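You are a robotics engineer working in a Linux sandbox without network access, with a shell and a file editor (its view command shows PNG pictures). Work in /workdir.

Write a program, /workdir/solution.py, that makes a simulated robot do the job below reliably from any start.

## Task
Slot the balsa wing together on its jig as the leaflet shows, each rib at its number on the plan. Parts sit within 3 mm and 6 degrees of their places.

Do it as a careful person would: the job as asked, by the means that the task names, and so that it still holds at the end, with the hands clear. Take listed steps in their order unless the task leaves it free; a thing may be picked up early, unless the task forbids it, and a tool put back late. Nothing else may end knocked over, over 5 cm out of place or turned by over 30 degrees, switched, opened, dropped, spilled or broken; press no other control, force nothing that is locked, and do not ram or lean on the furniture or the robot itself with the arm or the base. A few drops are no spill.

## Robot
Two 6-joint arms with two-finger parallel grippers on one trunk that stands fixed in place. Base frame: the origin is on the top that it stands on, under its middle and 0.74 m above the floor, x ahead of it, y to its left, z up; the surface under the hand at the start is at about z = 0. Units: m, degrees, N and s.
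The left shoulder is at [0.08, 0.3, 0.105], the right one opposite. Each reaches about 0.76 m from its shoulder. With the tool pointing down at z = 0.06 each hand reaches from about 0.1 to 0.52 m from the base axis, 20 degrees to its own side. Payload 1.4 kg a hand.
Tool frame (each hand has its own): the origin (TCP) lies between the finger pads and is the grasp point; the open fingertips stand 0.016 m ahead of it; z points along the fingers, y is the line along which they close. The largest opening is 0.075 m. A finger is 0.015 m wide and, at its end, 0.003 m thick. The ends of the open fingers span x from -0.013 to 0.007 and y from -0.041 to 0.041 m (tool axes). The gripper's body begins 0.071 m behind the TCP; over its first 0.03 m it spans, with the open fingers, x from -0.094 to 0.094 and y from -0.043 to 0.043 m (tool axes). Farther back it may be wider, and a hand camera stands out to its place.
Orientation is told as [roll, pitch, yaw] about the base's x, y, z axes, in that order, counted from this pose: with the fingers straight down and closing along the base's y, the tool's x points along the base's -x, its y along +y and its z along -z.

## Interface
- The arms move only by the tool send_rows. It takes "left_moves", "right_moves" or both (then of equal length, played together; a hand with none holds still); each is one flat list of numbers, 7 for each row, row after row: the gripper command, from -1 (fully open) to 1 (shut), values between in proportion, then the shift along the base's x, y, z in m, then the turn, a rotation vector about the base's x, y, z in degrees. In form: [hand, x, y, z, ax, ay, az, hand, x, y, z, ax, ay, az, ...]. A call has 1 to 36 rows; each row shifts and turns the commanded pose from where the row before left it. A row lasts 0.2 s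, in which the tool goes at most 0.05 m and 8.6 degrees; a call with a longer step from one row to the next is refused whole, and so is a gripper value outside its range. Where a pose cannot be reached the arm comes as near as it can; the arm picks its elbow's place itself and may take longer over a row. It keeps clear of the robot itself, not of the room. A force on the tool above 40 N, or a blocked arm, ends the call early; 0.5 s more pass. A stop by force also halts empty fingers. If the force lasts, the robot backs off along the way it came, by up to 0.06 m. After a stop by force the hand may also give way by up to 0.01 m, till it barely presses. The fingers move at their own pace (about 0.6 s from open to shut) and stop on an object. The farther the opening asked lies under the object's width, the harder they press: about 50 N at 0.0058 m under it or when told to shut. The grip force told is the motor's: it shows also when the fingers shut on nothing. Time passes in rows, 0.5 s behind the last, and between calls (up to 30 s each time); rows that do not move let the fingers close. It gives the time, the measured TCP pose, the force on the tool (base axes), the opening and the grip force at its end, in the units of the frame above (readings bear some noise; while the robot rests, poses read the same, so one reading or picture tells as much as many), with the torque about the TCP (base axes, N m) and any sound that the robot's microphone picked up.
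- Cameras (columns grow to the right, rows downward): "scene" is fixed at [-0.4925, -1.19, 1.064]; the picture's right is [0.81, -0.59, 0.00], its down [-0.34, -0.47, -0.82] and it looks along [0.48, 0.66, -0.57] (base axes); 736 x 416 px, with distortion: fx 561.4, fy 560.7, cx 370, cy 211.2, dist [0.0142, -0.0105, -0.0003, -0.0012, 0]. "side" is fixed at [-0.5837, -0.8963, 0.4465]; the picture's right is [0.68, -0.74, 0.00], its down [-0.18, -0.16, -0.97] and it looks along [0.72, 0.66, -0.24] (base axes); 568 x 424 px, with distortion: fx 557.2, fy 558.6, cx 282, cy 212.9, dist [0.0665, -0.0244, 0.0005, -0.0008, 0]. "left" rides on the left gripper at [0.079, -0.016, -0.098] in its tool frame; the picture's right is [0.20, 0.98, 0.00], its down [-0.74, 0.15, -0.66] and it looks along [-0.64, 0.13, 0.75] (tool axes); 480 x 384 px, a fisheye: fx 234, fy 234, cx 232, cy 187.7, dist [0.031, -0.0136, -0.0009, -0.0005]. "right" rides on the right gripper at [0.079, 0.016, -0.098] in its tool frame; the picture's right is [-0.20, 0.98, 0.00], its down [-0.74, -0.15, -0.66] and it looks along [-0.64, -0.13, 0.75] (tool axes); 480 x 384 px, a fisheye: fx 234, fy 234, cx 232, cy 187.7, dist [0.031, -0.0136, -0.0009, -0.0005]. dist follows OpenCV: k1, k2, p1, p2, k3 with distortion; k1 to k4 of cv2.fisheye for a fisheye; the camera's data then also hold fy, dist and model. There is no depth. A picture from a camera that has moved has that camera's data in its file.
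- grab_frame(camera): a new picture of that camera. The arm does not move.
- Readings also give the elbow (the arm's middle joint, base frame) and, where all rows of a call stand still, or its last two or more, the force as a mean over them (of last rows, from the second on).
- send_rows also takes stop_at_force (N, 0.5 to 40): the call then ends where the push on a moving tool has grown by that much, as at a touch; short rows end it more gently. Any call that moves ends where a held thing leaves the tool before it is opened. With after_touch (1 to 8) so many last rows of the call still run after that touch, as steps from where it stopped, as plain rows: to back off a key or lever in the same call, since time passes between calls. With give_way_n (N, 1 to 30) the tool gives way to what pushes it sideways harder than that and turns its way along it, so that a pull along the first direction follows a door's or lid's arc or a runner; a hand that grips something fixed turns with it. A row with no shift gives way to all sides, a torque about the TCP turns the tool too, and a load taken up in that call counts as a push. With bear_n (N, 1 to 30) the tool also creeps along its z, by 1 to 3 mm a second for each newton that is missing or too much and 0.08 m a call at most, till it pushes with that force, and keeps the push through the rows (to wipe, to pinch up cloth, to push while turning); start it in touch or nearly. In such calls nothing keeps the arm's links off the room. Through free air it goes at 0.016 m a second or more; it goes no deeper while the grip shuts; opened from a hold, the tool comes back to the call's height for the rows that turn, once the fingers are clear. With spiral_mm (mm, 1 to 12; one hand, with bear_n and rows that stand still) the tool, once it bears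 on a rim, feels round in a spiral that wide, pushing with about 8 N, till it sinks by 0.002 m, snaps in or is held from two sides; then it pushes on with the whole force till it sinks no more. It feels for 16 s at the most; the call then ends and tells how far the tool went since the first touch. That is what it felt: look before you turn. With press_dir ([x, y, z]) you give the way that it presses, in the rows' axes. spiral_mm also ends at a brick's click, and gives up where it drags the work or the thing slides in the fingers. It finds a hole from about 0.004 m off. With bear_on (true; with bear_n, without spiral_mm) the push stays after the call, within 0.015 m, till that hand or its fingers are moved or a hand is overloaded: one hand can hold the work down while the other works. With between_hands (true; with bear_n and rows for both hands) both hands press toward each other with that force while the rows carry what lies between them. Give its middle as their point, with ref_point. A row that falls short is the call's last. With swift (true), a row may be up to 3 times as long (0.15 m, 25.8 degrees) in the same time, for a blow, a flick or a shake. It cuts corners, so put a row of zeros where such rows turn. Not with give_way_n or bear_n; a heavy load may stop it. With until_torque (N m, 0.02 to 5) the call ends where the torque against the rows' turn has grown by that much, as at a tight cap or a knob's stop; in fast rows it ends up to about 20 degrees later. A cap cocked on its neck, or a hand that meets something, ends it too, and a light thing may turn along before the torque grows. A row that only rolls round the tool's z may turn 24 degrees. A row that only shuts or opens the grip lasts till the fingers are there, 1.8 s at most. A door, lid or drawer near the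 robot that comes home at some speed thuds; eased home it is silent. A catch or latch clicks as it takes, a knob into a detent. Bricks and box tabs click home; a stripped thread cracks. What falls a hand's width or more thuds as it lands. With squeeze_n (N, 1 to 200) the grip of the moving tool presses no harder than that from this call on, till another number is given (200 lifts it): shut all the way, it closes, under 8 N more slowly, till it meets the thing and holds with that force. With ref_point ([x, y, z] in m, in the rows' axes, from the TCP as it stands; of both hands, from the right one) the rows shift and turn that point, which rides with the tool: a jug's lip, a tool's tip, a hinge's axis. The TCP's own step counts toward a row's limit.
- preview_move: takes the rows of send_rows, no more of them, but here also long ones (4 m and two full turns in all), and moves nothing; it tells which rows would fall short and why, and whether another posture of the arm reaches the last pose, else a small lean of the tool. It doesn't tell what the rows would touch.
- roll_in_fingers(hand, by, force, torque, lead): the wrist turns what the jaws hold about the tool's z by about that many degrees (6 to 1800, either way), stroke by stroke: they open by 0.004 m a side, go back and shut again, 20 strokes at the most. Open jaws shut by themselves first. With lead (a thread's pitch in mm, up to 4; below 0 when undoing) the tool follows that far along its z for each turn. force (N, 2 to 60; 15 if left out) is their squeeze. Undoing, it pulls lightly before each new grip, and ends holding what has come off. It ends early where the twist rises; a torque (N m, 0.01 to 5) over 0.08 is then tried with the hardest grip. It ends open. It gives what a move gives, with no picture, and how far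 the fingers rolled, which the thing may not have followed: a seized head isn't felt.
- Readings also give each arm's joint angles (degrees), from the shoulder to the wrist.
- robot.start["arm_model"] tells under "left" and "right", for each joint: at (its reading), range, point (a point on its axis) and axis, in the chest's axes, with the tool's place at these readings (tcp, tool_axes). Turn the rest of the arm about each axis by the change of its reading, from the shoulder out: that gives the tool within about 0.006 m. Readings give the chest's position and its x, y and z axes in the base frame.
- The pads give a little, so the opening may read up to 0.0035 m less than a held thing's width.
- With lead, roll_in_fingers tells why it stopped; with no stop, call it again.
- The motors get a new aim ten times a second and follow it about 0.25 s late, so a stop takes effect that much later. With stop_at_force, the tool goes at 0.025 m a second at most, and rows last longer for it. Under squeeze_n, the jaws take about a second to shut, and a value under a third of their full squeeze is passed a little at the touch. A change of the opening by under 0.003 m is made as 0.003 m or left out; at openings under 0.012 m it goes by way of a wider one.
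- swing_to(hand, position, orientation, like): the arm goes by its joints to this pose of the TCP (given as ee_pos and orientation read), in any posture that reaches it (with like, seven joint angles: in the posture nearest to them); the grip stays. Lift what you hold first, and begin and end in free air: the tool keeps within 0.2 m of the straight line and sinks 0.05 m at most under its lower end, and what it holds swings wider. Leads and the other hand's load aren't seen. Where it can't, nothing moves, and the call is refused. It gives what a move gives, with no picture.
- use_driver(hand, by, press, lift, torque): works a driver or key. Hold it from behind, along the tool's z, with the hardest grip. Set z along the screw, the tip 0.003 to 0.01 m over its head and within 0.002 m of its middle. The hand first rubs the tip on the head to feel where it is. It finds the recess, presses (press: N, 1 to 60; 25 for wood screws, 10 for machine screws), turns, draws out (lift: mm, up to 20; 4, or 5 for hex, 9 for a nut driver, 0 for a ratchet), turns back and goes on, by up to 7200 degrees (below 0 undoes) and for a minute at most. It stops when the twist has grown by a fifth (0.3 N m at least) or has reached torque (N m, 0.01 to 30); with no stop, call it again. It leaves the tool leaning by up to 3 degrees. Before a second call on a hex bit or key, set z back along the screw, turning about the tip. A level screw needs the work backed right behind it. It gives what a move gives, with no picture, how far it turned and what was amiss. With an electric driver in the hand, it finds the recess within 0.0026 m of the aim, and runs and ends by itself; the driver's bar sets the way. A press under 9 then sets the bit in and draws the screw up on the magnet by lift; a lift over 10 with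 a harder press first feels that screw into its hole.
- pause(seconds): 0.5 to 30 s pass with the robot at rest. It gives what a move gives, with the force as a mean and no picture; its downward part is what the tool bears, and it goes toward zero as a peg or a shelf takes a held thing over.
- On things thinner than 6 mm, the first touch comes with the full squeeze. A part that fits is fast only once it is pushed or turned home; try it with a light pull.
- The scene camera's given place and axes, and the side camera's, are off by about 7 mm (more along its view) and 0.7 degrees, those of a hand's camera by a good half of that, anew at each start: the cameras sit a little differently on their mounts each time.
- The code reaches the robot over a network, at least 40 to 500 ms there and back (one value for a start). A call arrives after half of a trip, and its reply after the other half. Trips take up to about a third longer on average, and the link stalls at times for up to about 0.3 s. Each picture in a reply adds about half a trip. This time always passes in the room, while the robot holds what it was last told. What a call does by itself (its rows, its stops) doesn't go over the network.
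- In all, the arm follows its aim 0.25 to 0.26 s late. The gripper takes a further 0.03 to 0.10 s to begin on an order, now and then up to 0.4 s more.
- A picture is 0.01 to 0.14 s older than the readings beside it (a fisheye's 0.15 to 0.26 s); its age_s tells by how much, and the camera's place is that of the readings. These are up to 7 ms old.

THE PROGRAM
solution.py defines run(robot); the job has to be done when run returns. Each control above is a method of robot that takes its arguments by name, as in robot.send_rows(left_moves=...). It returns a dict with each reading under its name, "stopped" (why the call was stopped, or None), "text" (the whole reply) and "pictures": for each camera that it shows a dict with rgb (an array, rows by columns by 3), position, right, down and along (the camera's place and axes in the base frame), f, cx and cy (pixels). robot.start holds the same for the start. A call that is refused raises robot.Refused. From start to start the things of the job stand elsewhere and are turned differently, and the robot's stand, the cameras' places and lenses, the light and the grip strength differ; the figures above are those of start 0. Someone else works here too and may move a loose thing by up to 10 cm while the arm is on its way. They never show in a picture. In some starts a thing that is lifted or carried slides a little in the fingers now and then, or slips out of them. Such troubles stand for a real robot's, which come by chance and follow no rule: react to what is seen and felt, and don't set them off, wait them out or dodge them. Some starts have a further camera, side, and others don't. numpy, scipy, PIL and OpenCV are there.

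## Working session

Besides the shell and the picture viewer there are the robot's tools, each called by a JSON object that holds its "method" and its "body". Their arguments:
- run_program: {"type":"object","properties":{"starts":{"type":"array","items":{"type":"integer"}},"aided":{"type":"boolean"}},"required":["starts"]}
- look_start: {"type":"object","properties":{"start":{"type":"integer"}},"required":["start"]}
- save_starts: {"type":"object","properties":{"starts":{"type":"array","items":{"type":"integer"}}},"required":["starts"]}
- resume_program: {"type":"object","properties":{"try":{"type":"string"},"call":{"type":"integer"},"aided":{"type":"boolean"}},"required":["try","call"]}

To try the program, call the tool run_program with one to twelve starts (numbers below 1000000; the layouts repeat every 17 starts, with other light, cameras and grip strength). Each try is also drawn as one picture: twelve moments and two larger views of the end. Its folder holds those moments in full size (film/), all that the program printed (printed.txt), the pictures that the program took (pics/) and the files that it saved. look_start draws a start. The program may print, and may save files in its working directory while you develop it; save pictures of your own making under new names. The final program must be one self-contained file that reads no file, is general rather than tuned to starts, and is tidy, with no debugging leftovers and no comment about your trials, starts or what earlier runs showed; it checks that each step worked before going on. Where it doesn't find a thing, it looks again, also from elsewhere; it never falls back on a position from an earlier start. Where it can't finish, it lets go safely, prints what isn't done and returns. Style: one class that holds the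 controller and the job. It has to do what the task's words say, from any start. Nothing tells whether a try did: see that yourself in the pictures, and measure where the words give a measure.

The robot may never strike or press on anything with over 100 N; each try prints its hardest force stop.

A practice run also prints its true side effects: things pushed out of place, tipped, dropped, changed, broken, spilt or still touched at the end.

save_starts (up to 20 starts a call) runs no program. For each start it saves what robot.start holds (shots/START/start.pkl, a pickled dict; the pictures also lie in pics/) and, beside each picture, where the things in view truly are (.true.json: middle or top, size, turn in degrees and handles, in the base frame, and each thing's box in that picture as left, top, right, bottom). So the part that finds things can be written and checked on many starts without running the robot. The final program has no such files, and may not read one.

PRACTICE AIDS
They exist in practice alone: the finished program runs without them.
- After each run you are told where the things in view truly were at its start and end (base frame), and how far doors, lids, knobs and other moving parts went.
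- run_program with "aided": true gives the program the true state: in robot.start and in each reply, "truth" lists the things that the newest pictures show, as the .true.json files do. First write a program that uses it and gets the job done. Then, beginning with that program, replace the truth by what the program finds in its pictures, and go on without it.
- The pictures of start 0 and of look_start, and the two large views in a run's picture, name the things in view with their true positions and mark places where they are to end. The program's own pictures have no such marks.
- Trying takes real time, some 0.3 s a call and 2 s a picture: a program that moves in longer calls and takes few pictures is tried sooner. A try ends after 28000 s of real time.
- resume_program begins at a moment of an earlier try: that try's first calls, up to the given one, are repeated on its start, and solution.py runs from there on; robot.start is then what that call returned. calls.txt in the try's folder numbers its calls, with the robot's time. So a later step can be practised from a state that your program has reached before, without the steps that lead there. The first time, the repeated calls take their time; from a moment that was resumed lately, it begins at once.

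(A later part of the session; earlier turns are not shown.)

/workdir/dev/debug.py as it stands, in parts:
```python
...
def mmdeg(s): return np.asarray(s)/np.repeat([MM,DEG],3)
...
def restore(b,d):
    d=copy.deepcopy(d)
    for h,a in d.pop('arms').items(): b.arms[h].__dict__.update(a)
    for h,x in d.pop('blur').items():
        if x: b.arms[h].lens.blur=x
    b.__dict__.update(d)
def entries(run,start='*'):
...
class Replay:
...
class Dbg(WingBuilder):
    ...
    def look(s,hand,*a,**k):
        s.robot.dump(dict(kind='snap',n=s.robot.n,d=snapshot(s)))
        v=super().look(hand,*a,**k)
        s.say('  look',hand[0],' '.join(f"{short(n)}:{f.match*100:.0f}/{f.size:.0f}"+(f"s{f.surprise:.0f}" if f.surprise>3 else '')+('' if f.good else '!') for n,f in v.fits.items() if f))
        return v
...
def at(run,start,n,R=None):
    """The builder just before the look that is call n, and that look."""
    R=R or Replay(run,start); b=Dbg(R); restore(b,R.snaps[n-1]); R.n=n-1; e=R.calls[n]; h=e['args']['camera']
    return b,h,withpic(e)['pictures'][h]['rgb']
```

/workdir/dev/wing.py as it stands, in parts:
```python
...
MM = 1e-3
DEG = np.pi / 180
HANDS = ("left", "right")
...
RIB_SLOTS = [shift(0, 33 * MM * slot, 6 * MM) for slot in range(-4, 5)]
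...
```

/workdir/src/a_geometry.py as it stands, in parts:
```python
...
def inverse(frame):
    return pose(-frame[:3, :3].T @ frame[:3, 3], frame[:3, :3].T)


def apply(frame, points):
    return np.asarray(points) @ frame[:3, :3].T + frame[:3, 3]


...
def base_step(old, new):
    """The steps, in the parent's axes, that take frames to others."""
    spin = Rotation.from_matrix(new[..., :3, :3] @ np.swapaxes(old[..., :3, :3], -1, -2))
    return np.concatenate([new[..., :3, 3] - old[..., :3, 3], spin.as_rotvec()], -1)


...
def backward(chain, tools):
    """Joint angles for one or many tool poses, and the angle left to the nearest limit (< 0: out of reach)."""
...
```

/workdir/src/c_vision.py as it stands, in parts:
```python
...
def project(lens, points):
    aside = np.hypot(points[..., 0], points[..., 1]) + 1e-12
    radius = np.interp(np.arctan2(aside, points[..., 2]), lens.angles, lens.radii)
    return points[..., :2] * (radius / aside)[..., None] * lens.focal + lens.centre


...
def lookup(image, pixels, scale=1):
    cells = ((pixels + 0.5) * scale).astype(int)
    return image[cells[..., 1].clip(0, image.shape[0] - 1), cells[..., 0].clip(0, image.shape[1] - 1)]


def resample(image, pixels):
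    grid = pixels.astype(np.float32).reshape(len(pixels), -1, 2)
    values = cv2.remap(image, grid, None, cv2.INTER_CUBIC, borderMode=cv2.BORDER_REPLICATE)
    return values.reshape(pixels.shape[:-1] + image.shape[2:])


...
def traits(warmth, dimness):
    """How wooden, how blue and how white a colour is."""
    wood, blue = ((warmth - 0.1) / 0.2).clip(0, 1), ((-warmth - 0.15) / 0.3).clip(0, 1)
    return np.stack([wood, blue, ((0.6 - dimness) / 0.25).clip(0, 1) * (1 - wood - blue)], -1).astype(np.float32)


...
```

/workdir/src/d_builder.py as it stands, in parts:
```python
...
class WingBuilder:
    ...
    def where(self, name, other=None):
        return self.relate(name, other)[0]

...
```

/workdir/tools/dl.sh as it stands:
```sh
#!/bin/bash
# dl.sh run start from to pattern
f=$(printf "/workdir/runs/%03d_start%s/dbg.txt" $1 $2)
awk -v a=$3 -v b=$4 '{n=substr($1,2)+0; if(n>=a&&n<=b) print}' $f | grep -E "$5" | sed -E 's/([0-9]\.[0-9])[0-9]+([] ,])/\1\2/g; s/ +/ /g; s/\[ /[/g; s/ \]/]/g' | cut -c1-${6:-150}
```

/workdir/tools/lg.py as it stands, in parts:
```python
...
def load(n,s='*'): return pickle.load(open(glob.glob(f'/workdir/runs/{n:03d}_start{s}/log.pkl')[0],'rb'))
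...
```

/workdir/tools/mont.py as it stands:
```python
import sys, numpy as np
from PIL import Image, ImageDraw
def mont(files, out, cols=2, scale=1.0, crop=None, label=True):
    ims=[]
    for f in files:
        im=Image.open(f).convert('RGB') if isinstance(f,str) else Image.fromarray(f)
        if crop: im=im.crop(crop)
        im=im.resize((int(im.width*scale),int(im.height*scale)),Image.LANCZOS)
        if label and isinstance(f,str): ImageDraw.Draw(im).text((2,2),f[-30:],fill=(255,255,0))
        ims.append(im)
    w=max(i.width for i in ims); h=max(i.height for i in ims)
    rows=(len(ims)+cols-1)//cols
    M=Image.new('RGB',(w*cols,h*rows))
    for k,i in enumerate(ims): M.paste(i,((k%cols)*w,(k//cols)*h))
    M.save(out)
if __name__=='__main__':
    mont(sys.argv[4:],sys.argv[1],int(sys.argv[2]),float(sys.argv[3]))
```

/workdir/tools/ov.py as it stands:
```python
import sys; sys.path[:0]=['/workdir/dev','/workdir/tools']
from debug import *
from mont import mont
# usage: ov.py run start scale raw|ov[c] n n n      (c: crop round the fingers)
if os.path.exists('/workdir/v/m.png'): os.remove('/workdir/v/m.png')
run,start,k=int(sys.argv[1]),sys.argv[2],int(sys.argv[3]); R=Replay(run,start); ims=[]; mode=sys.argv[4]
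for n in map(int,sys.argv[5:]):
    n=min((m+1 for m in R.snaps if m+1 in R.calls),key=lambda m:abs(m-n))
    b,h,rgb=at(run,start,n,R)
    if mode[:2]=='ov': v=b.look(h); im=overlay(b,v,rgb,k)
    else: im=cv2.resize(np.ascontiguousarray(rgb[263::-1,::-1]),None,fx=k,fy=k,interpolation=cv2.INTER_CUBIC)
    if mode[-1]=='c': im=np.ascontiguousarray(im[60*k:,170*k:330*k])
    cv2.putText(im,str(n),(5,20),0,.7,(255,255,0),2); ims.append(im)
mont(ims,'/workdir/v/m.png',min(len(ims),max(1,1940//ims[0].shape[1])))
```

View /workdir/v/m.png

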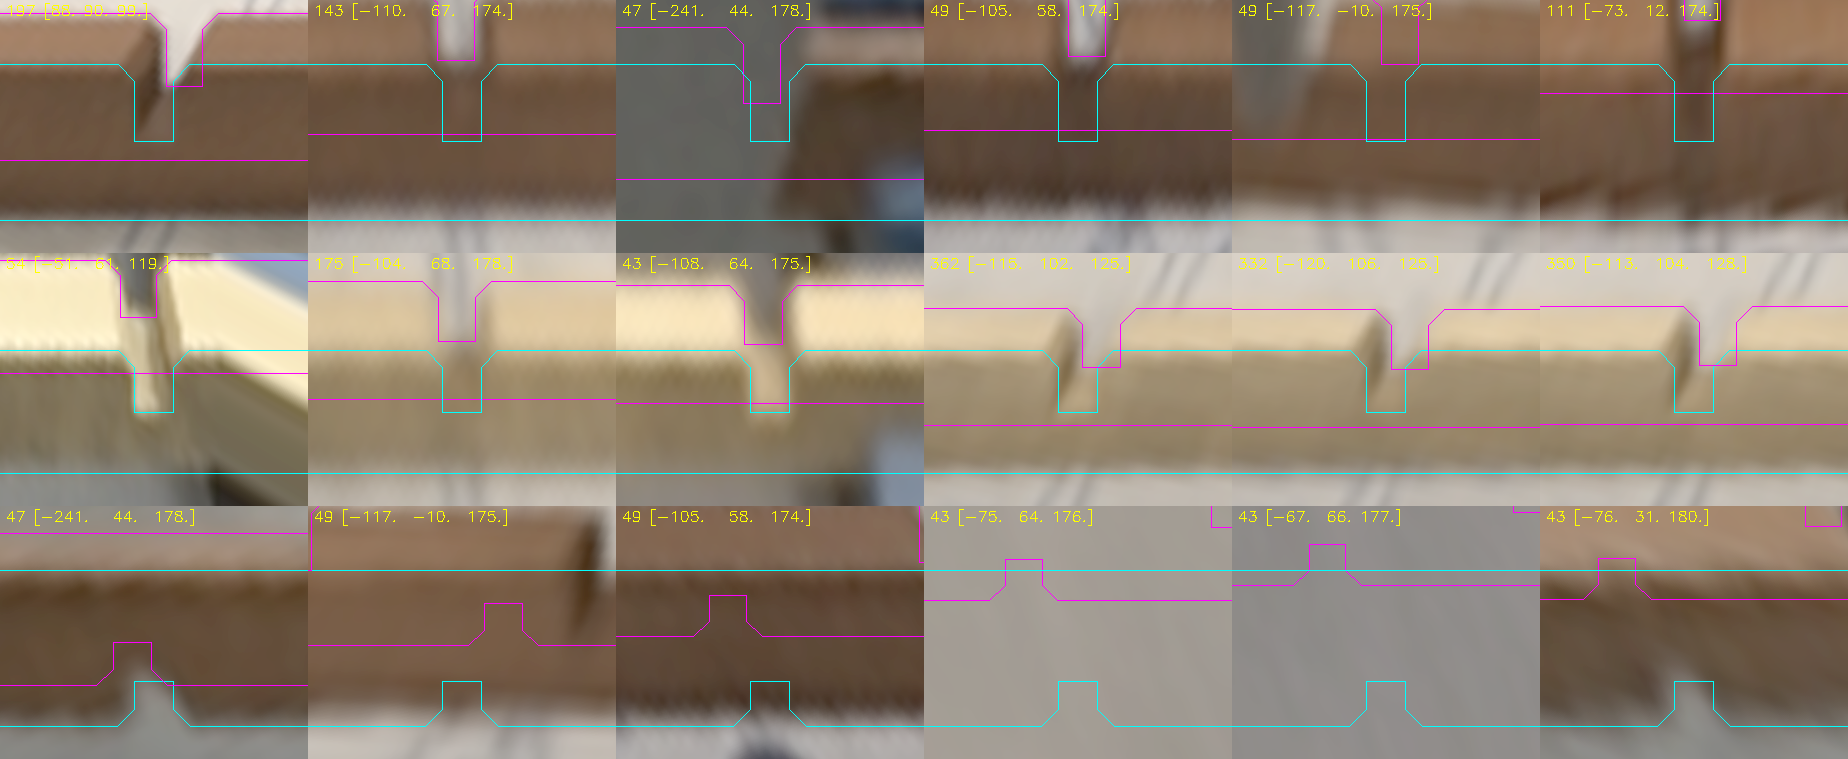

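```bash
cd /workdir && cat > tools/t12.py <<'E'
import sys; sys.path[:0]=['/workdir/dev','/workdir/tools']
from debug import *
R=Replay(11,0); b=Dbg(R); b.out=open('/dev/null','w'); rows=[]
for n in sorted(R.snaps):
    if n<50 or n>700 or n+1 not in R.calls: continue
    restore(b,R.snaps[n]); R.n=n; h=R.calls[n+1]['args']['camera']; arm=b.arms[h]
    if len(R.calls[n]['args'].get(h+'_moves',[]))!=84: continue
    w0=b.where(h); b.look(h); rows.append((n,h,arm.joints/DEG,arm.slack/DEG,mmdeg(base_step(w0,b.where(h)))))
for h in HANDS:
    r=[x for x in rows if x[1]==h]; S=np.array([x[3] for x in r]); D=np.array([x[4] for x in r]); Q=np.array([x[2] for x in r])
    near=abs(np.diff(Q,axis=0)).max(1)<15
    print(h,len(r),near.sum(),'slack sd',S.std(0),'mean',S.mean(0),'\n pose sd',D.std(0),'corr near',(D[1:]*D[:-1])[near].mean(0)/(D**2).mean(0),'far',(D[1:]*D[:-1])[~near].mean(0)/(D**2).mean(0))
E
python tools/t12.py; tools/dl.sh 11 7 40 50 "cand|tails|absent|state" ; tools/dl.sh 11 12 36 120 "tails|absent|state|held|lowered|TROUB|gap"; tools/dl.sh 11 12 85 100 "shows"
```

```text
left 19 12 slack sd [0.09 0.05 0.03 0.07 0.04 0.08] mean [-0.02  0.01 -0.01  0.    0.01 -0.01] 
 pose sd [0.55 0.46 0.36 0.07 0.07 0.12] corr near [0.87 0.15 0.45 0.4  0.41 0.12] far [ 0.22 -0.14 -0.16 -0.57  0.27 -0.37]
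right 55 33 slack sd [0.08 0.07 0.06 0.08 0.07 0.07] mean [-0.01  0.    0.01 -0.03 -0.   -0.  ] 
 pose sd [0.43 0.67 0.45 0.12 0.1  0.1 ] corr near [ 0.77  0.82  0.68  0.82  0.94 -0.02] far [-0.04 -0.07 -0.25  0.2  -0.3  -0.19]
[40] tails [5. 8.3 2.3 9.6 4.7 1.8 9.2 4.4 7.5]
[40] absent []
[45] absent ['main spar']
[45] cand tip block 34.1 [465. 8. 0.] 89 0.6 107 1 2033
[45] cand tip block -8.8 [464. 38. -3.] -85 0.2 75 36 1726
[45] cand tip block -11.4 [460. 51. -2.] -65 0.1 73 27 1802
[45] cand tip block -7.8 [486. 4. -15.] 117 0.2 78 10 1520
[45] cand tip block 33.6 [465. 8. 0.] 89 0.6 107 1 2034
[47] cand tip block 74.5 [466. 8. -1.] 94 0.6 202 1 5646
[47] cand tip block -61.1 [465. 52. -2.] -86 0.1 172 413 5272
[47] cand tip block -63.6 [459. 51. 1.] -63 0.1 163 370 5023
[47] cand tip block -61.2 [464. 55. -2.] -85 0.1 174 396 5271
[47] cand tip block 74.3 [466. 8. -1.] 96 0.6 202 1 5645
[47] cand main spar 168.3 [295. 94. 12.] 29 0.7 380 36 3979
[47] cand main spar 78.7 [288. 106. 12.] -151 0.5 382 130 3988
[47] cand main spar 81.0 [288. 106. 12.] -151 0.5 382 127 3984
[47] cand main spar 169.0 [295. 94. 12.] 29 0.7 379 36 3982
[47] cand main spar 168.7 [295. 94. 12.] 29 0.7 379 36 3980
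[49] cand main spar 52.8 [292. 104. 9.] 29 0.4 362 74 4469
[49] cand main spar 38.6 [293. 104. 7.] -151 0.4 332 82 4004
[49] cand main spar 54.6 [291. 105. 9.] 29 0.4 360 76 4376
[49] cand main spar 43.0 [292. 104. 9.] -151 0.4 333 90 4442
[49] cand main spar 77.9 [296. 97. 8.] 29 0.5 338 49 4078
[49] state main spar [27.8 5.5 -3.7 -0.1 -1.3 27.8] truth (array([25. , 10. , -0.0]), 118.0, 0, [0.0, 0.0])
[40] tails [3.7 6.6 1.6 8.6 4.5 0.4 7.7 4.1 7.2]
[40] absent []
[45] absent []
[47] state main spar [106.8 231.7 0.1 -0.0 0.0 89.9] truth (array([110. , 236. , -0.0]), 0.0, 0, [0.0, 0.0])
[55] gap 0.0 22.4 [0.1, 0.2, -0.1]
[57] gap 0.0 21.3 [0.0, -0.1, -1.7]
[59] held [0.1 -0. -0.1 0.3 -0.2 0.1]
[71] lowered [0.1 0.0 -0.3 0.7 -0.3 0.0] tool [0.0 -0.2 -0.5 0.7 -0.2 0.0]
[76] state main spar [-0.1 -0.2 -0.1 0.0 1.4 -0.0] truth (array([0. , 0. , -0.0]), -90.0, 0, [0.0, 0.0])
[76] state rear spar [60.8 263.5 0.1 -0.8 0.9 89.9] truth (array([64. , 268. , 0.4]), 0.0, 0, [0.0, 0.0])
[84] gap 0.0 22.3 [1.1, -0.5, 0.7]
[86] gap 0.0 21.6 [0.6, 0.3, -1.6]
[88] TROUBLE the rear spar isn't where it was
[88] shows rear spar 0.0 162 2365 2547
[88] shows rear spar 0.0 162 2365 2547
[88] shows rear spar 0.0 162 2365 2547
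```

```bash
cd /workdir && python tools/ov.py 11 12 2 ov 36 38 40 88 >/dev/null
```

```text
(no output)
```

View /workdir/v/m.png

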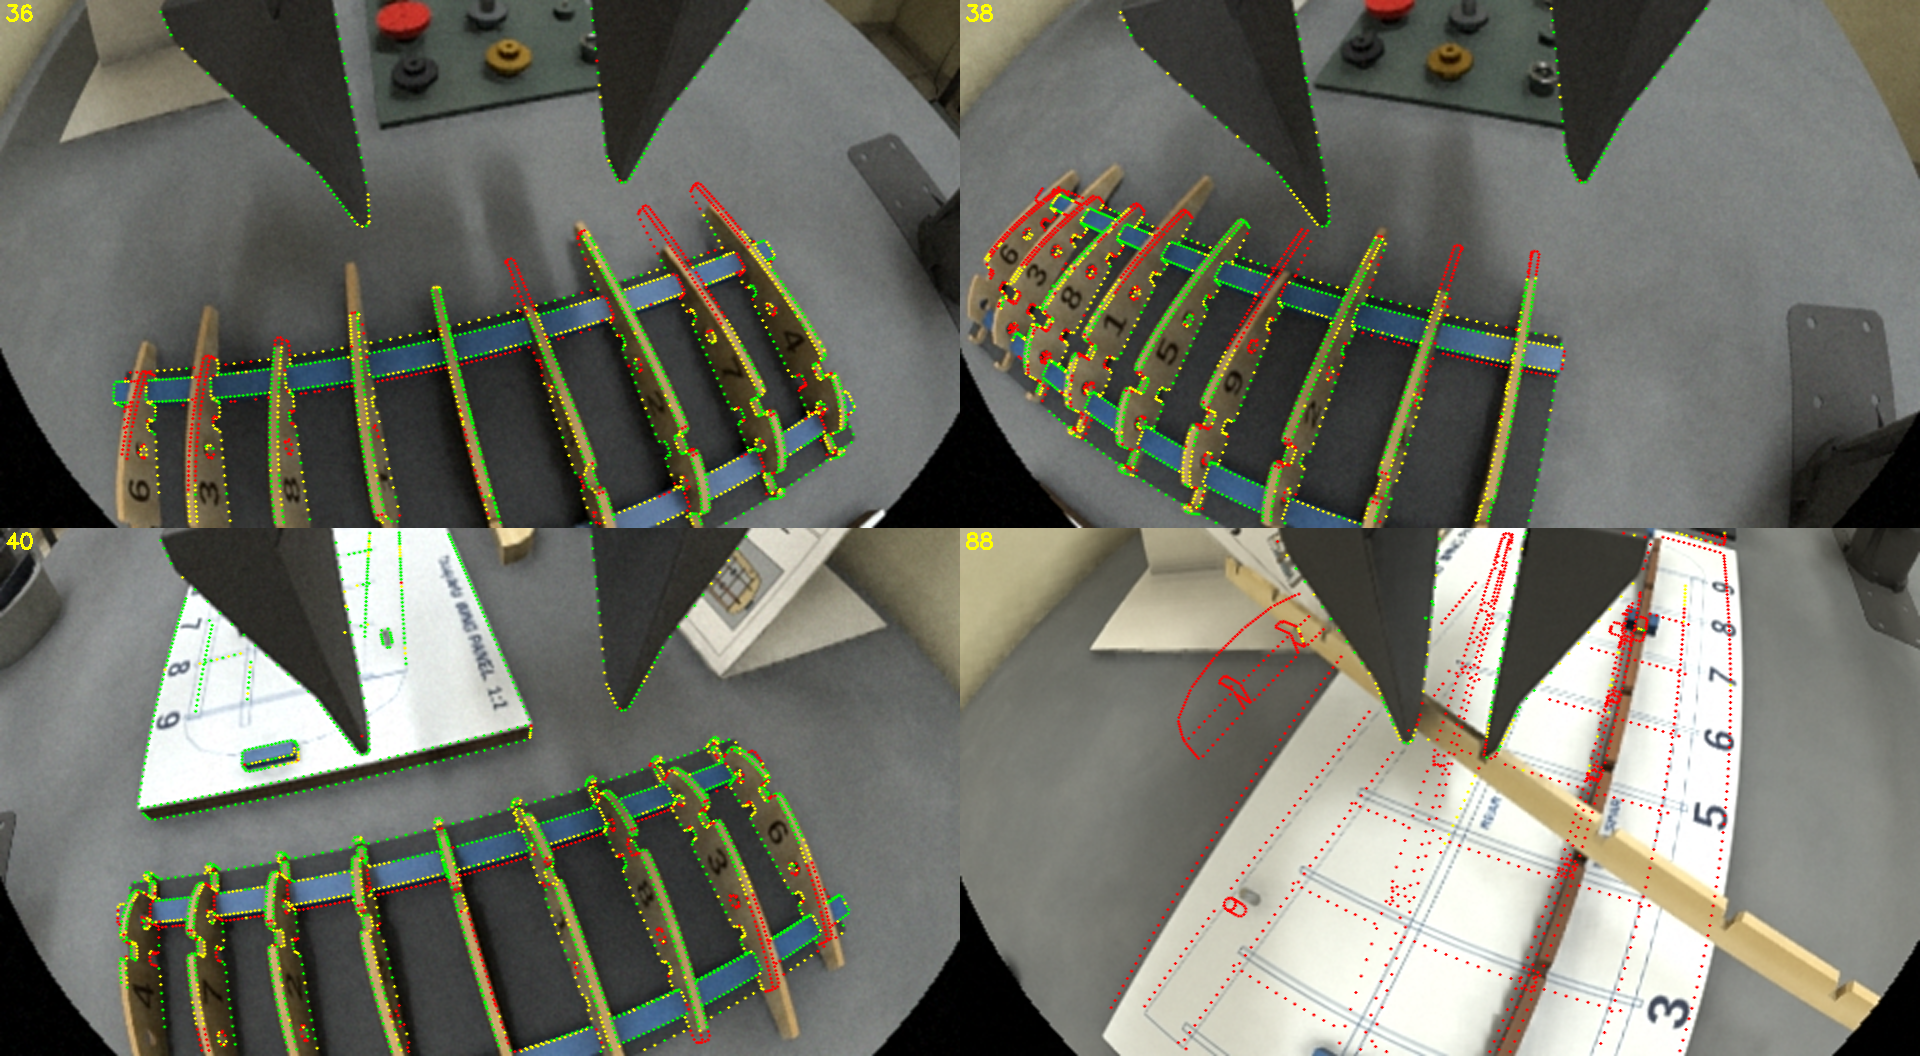

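```bash
cd /workdir && cat > tools/t13.py <<'E'
import sys; sys.path[:0]=['/workdir/dev','/workdir/tools']
from debug import *
import json
seen={}
for f in sorted(glob.glob('/workdir/shots/*/pics/*.true.json')+glob.glob('/workdir/shots/*/*.true.json')):
    d=json.load(open(f)); d=d if isinstance(d,list) else d.get('things',d)
    for t in d:
        if not any(w in t['name'] for w in('rib','spar','edge','tip','gear','bearing')): seen.setdefault(t['name'],set()).add((tuple(t.get('centre',t.get('top',[]))),tuple(t.get('size',[])),t.get('yaw')))
for k,v in seen.items(): print(k,len(v),sorted(v)[:3])
for run,start in ((11,0),(11,7),(11,12)):
    R=Replay(run,start); views=[]
    for n in (36,38,40):
        b,h,rgb=at(0,0,n,R); b.out=open('/dev/null','w'); v=b.look(h); v.rack=inverse(v.camera)@b.where('rib rack'); views.append(v)
    reach=np.arange(66,110,.5); line=np.stack(np.broadcast_arrays(reach,np.arange(-2,2.1)[:,None],7),-1)*MM; tot=0
    for v in views:
        P=np.array([apply(v.rack@s,line) for s in RIB_SLOTS]); px=project(v.lens,P)
        w=resample(v.traits[...,0],px).max(1); c=lookup(v.clear,px).all(1)
        print(start,np.where(c.mean(1)>.9,(109.5-66-w.sum(1)/2)/4.5-[4,7,2,9,5,1,8,3,6],np.nan))
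E
python tools/t13.py
```

```text
0 [-0.3  -0.26 -0.21 -0.26 -0.22 -0.08 -0.16  0.01 -0.09]
0 [-0.04 -0.08 -0.05   nan -0.14 -0.24 -0.3  -0.53 -0.33]
0 [  nan   nan   nan   nan   nan   nan   nan -0.32 -0.27]
7 [-0.31 -0.3  -0.24 -0.26 -0.22 -0.14 -0.17 -0.03 -0.05]
7 [  nan   nan   nan -0.29 -0.31 -0.24 -0.27 -0.17 -0.15]
7 [  nan   nan   nan   nan -0.32 -0.35 -0.25 -0.26 -0.2 ]
12 [-0.22 -0.24 -0.28 -0.34 -0.47 -0.52 -0.36 -0.31 -0.31]
12 [-0.44 -0.4  -0.4    nan -0.42 -0.23 -0.2  -0.06 -0.09]
12 [nan nan nan nan nan nan nan nan nan]
```

```bash
cd /workdir && cat > tools/t14.py <<'E'
import sys; sys.path[:0]=['/workdir/dev','/workdir/tools']
from debug import *
for run,start in ((11,0),(11,7),(11,12)):
    seen={}
    for e in entries(run,start):
        for t in (e.get('r') or {}).get('truth') or []:
            if not any(w in t['name'] for w in('rib','spar','edge','tip','gear','bearing')): seen[t['name']]=t
    for t in seen.values(): print(start,t)
E
python tools/t14.py; tools/dl.sh 11 0 733 800 "shows|down|lowered|held|gap|TROUB" 110 | head -40; python tools/ov.py 11 0 1 ov 20 744 752 783 788 794 >/dev/null; python - <<'E'
import sys; sys.path[:0]=['/workdir/dev']
from debug import *
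R=Replay(11,0); print(R.calls[753]['r']['text'][:420]); print(R.calls[753]['r']['right_joint angles'], R.start['arm_model']['right']['range'])
E
```

```text
0 {'name': 'wing leaflet', 'centre': [0.623, -0.001, 0.133], 'size': [0.42, 0.193, 0.265], 'yaw': -89.0, 'tilt': 0, 'foot_top_z': [0.0, 0.265]}
0 {'name': 'biplane leaflet', 'centre': [0.257, 0.14, -0.197], 'size': [0.42, 0.193, 0.265], 'yaw': -90.0, 'tilt': 0, 'foot_top_z': [-0.33, -0.065]}
7 {'name': 'wing leaflet', 'centre': [0.608, 0.108, 0.133], 'size': [0.42, 0.193, 0.265], 'yaw': -90.0, 'tilt': 0, 'foot_top_z': [0.0, 0.265]}
12 {'name': 'wing leaflet', 'centre': [0.588, -0.207, 0.133], 'size': [0.42, 0.193, 0.265], 'yaw': -70.0, 'tilt': 0, 'foot_top_z': [0.0, 0.265]}
[737] shows tip block 0.6 112 0 4996
[740] shows tip block 0.5 138 0 7697
[743] shows tip block 0.5 134 1 7291
[746] shows tip block 0.5 135 0 7297
[749] shows tip block 0.5 135 0 7255
[750] gap 0.0 18.8 [0.0, 0.3, 0.1]
[752] gap 0.0 18.2 [-5.4, -2.2, -0.2]
[753] TROUBLE the right arm stopped: a move fell short
[754] TROUBLE the right arm stopped: a move fell short
[758] shows tip block 0.0 135 4659 7242
[758] shows tip block 0.0 135 4662 7245
[758] shows tip block 0.0 135 4662 7245
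[758] TROUBLE the tip block isn't where it was
[782] shows tip block 0.6 115 0 4767
[785] shows tip block 0.6 101 0 4631
[788] shows tip block 0.6 101 0 4699
[791] shows tip block 0.6 102 0 4579
[794] shows tip block 0.0 115 3455 7433
[794] shows tip block 0.0 115 3452 7439
[794] shows tip block 0.0 118 3448 7438
[794] TROUBLE the tip block isn't where it was
time_s: 1467.6
left_ee_pos: [0.2085, 0.4363, 0.1302]
left_orientation: [3.0, -1.2, 29.0]
left_contact_force: [0.5, 0.6, -0.4]
left_ft_torque: [0.01, -0.02, -0.04]
left_finger_gap: 0.0748
left_finger_force: 0.1
left_joint angles: [-38.3, -7.5, 0.0, 110.3, 75.6, 92.7, -9.3]
left_elbow: [0.0492, 0.2909, 0.367]
right_ee_pos: [0.4897, -0.0811, 0.085]
right_orientation: [6.9, -2.3, -32.0]
right_contact_force: [-7.4, -2.6, 
[22.0, 54.0, 0.0, 34.8, 84.3, 87.8, 54.0] [[-148.0, 173.0], [-88.0, 118.0], [0.0, 0.0], [2.0, 175.0], [-88.0, 88.0], [2.0, 178.0], [-118.0, 118.0]]
```

View /workdir/v/m.png

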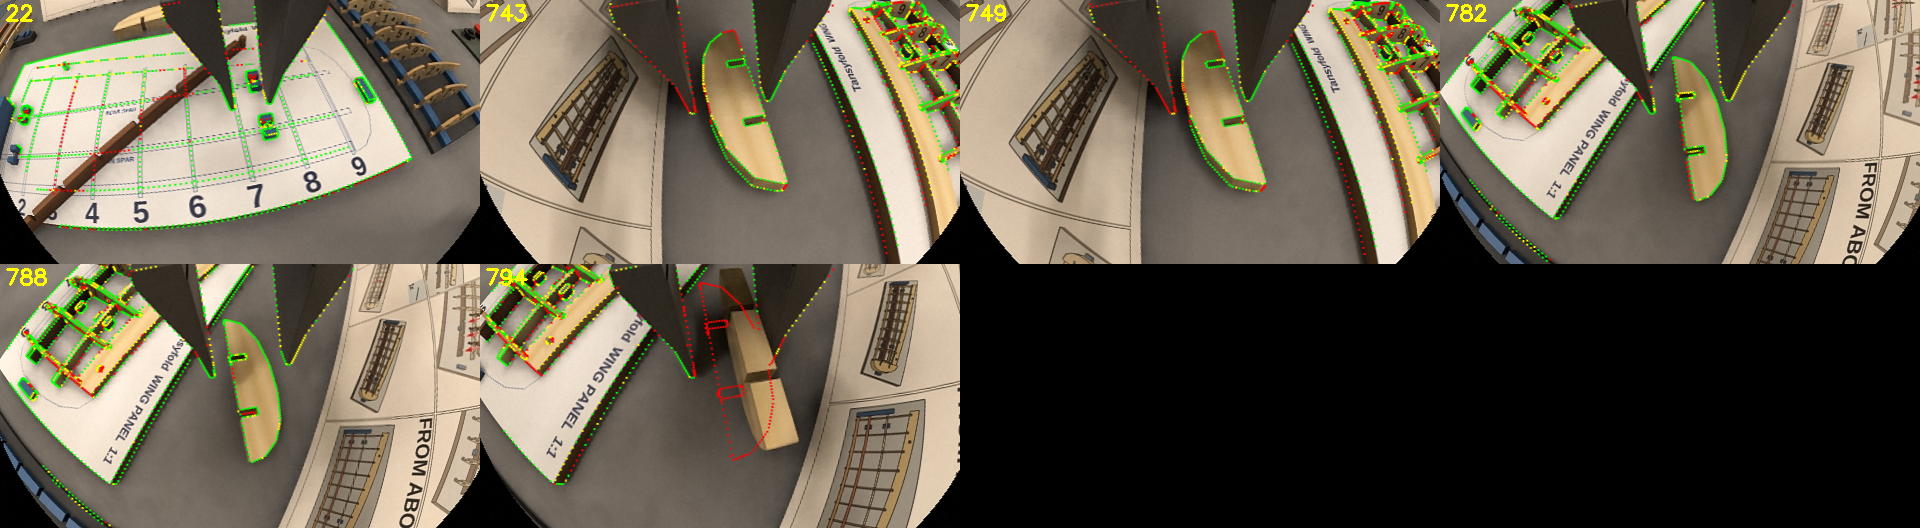

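```bash
cd /workdir && tools/dl.sh 11 0 733 800 "steer" 130; python - <<'E'
import sys; sys.path[:0]=['/workdir/dev']
from debug import *
R=Replay(11,0); b=Dbg(R)
for n in (736,739,742,745,748,781,784,787,790,793):
    r=R.calls[n]['r']; restore(b,R.snaps[n]); a=b.arms['right']; print(n,r['right_ee_pos'],r['right_orientation'],r['right_contact_force'],r['right_joint angles'],backward(a.chain,a.command)[0]/DEG)
print(a.offset/DEG)
for n in (753,754): print([l for l in R.calls[n]['r']['text'].split('\n') if 'reach' in l])
E
```

```text
[737] steer [1.4 -1.7 -3.0 0.1 0.5 0.1] aim [-0.6 0.4 0. 0.0 0.8 0.] trim [1.4 7.1 5.8 0.2 -0.4 0.5]
[740] steer [-1.8 0.3 -3.2 -0.1 0.4 -0.0] aim [-0.1 -0.3 -0.0 -0.0 -0.1 -0.0] trim [2.8 6.8 8.2 0.3 -0.7 0.6]
[743] steer [1.5 0.8 1.9 0.1 -0.5 -0.0] aim [-0. 0.0 0.0 0.0 -0.0 -0.0] trim [1.9 6.3 7.1 0.2 -0.5 0.6]
[746] steer [1.2 -0.2 2.6 0.2 -0.5 -0.1] aim [-0.1 -0.0 -0.1 0.1 0.0 0.0] trim [1.4 6.4 6.1 0.1 -0.3 0.6]
[749] steer [1.1 0.9 2.0 0.0 -0.1 0.0] aim [-0.0 0.1 -0.2 -0.0 -0.0 0.0] trim [0.9 6. 5.2 0.0 -0.2 0.6]
[782] steer [-17.8 -2.1 -0.5 0.0 -4.4 1.5] aim [-0.6 0.0 -0. -0.4 -0.5 -0.7] trim [4.9 7.7 5.5 0.0 0.9 -0.5]
[785] steer [-12.5 0.3 2.2 0.0 -3.7 0.4] aim [-0.1 -0.0 0. 0.1 -0.3 0.0] trim [7.4 7.6 4.4 0.0 1.6 -0.8]
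[788] steer [-10.0 -0.8 -0.5 -0.0 -2.7 0.1] aim [0.0 -0.1 0. -0.0 -0.0 -0.0] trim [9.4 7.9 4.6 0.1 2.2 -0.8]
[791] steer [-7.7 0.9 2.0 -0.0 -2.4 0.0] aim [-0.0 0.0 0. -0. -0.1 -0.0] trim [11.4 7.5 3.8 0.1 2.8 -0.9]
736 [0.486, -0.0745, 0.071] [1.7, 2.6, -81.5] [3.5, 1.6, 0.5] [22.1, 45.4, 0.0, 54.2, 78.2, 87.9, 103.7] [ 22.77  46.17  51.67  79.46  88.   103.91]
739 [0.4828, -0.0729, 0.0249] [1.0, 2.5, -81.9] [4.0, 1.1, 0.5] [22.4, 45.7, 0.0, 64.0, 68.7, 87.8, 104.3] [ 23.07  46.11  61.65  69.96  87.93 104.3 ]
742 [0.4859, -0.0729, 0.0299] [2.0, 2.5, -81.8] [3.0, 1.0, 0.3] [22.4, 45.3, 0.0, 63.7, 68.5, 88.1, 104.3] [ 22.98  45.85  61.51  69.93  88.04 104.23]
745 [0.4852, -0.0729, 0.0305] [2.0, 2.7, -81.9] [1.1, 0.1, -0.2] [22.3, 45.1, 0.0, 63.9, 68.4, 87.9, 104.3] [ 22.94  45.89  61.62  70.01  87.99 104.23]
748 [0.4849, -0.0719, 0.0299] [1.5, 2.7, -81.7] [-4.5, -1.8, -0.4] [22.4, 45.6, 0.0, 63.1, 69.1, 87.8, 104.2] [ 22.94  46.08  61.55  70.14  87.87 104.13]
781 [0.4499, -0.0961, 0.0705] [-6.5, 10.1, 127.5] [0.3, 0.0, -1.0] [37.1, 31.0, 0.0, 80.1, 62.2, 100.0, -91.6] [ 35.71  39.73  64.13  73.1   97.36 -91.83]
784 [0.4539, -0.0932, 0.0726] [-6.0, 10.2, 125.8] [1.1, 1.5, 0.2] [37.1, 33.3, 0.0, 76.0, 64.9, 100.3, -89.7] [ 35.68  42.62  59.17  76.28  97.45 -89.94]
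787 [0.4563, -0.0939, 0.0699] [-5.5, 9.8, 125.6] [-2.7, -1.9, -1.5] [36.7, 34.2, 0.0, 75.1, 65.4, 99.9, -89.8] [ 35.37  43.51  57.81  76.92  97.14 -90.06]
790 [0.4594, -0.0935, 0.072] [-5.3, 9.7, 125.4] [-1.5, -1.7, -0.8] [36.5, 35.1, 0.0, 73.1, 66.7, 99.7, -89.8] [ 35.16  44.7   55.66  78.31  96.91 -90.17]
793 [0.46, -0.0933, 0.0241] [-4.7, 9.5, 125.5] [0.4, -0.2, -0.4] [36.3, 37.6, 0.0, 79.9, 57.8, 99.5, -89.9] [ 34.93  45.96  63.92  69.15  96.66 -90.33]
[0.5  0.76 0.08 2.5  1.43 1.39]
['right hand out of reach, approached as far as the arm can: row 8 (row 8: joint 4 at its end (1 is at the shoulder); short by 0.002 m and 4.0 degrees)']
['right hand out of reach, approached as far as the arm can: row 2 (row 2: joint 4 at its end (1 is at the shoulder); short by 0.003 m and 4.0 degrees)']
```

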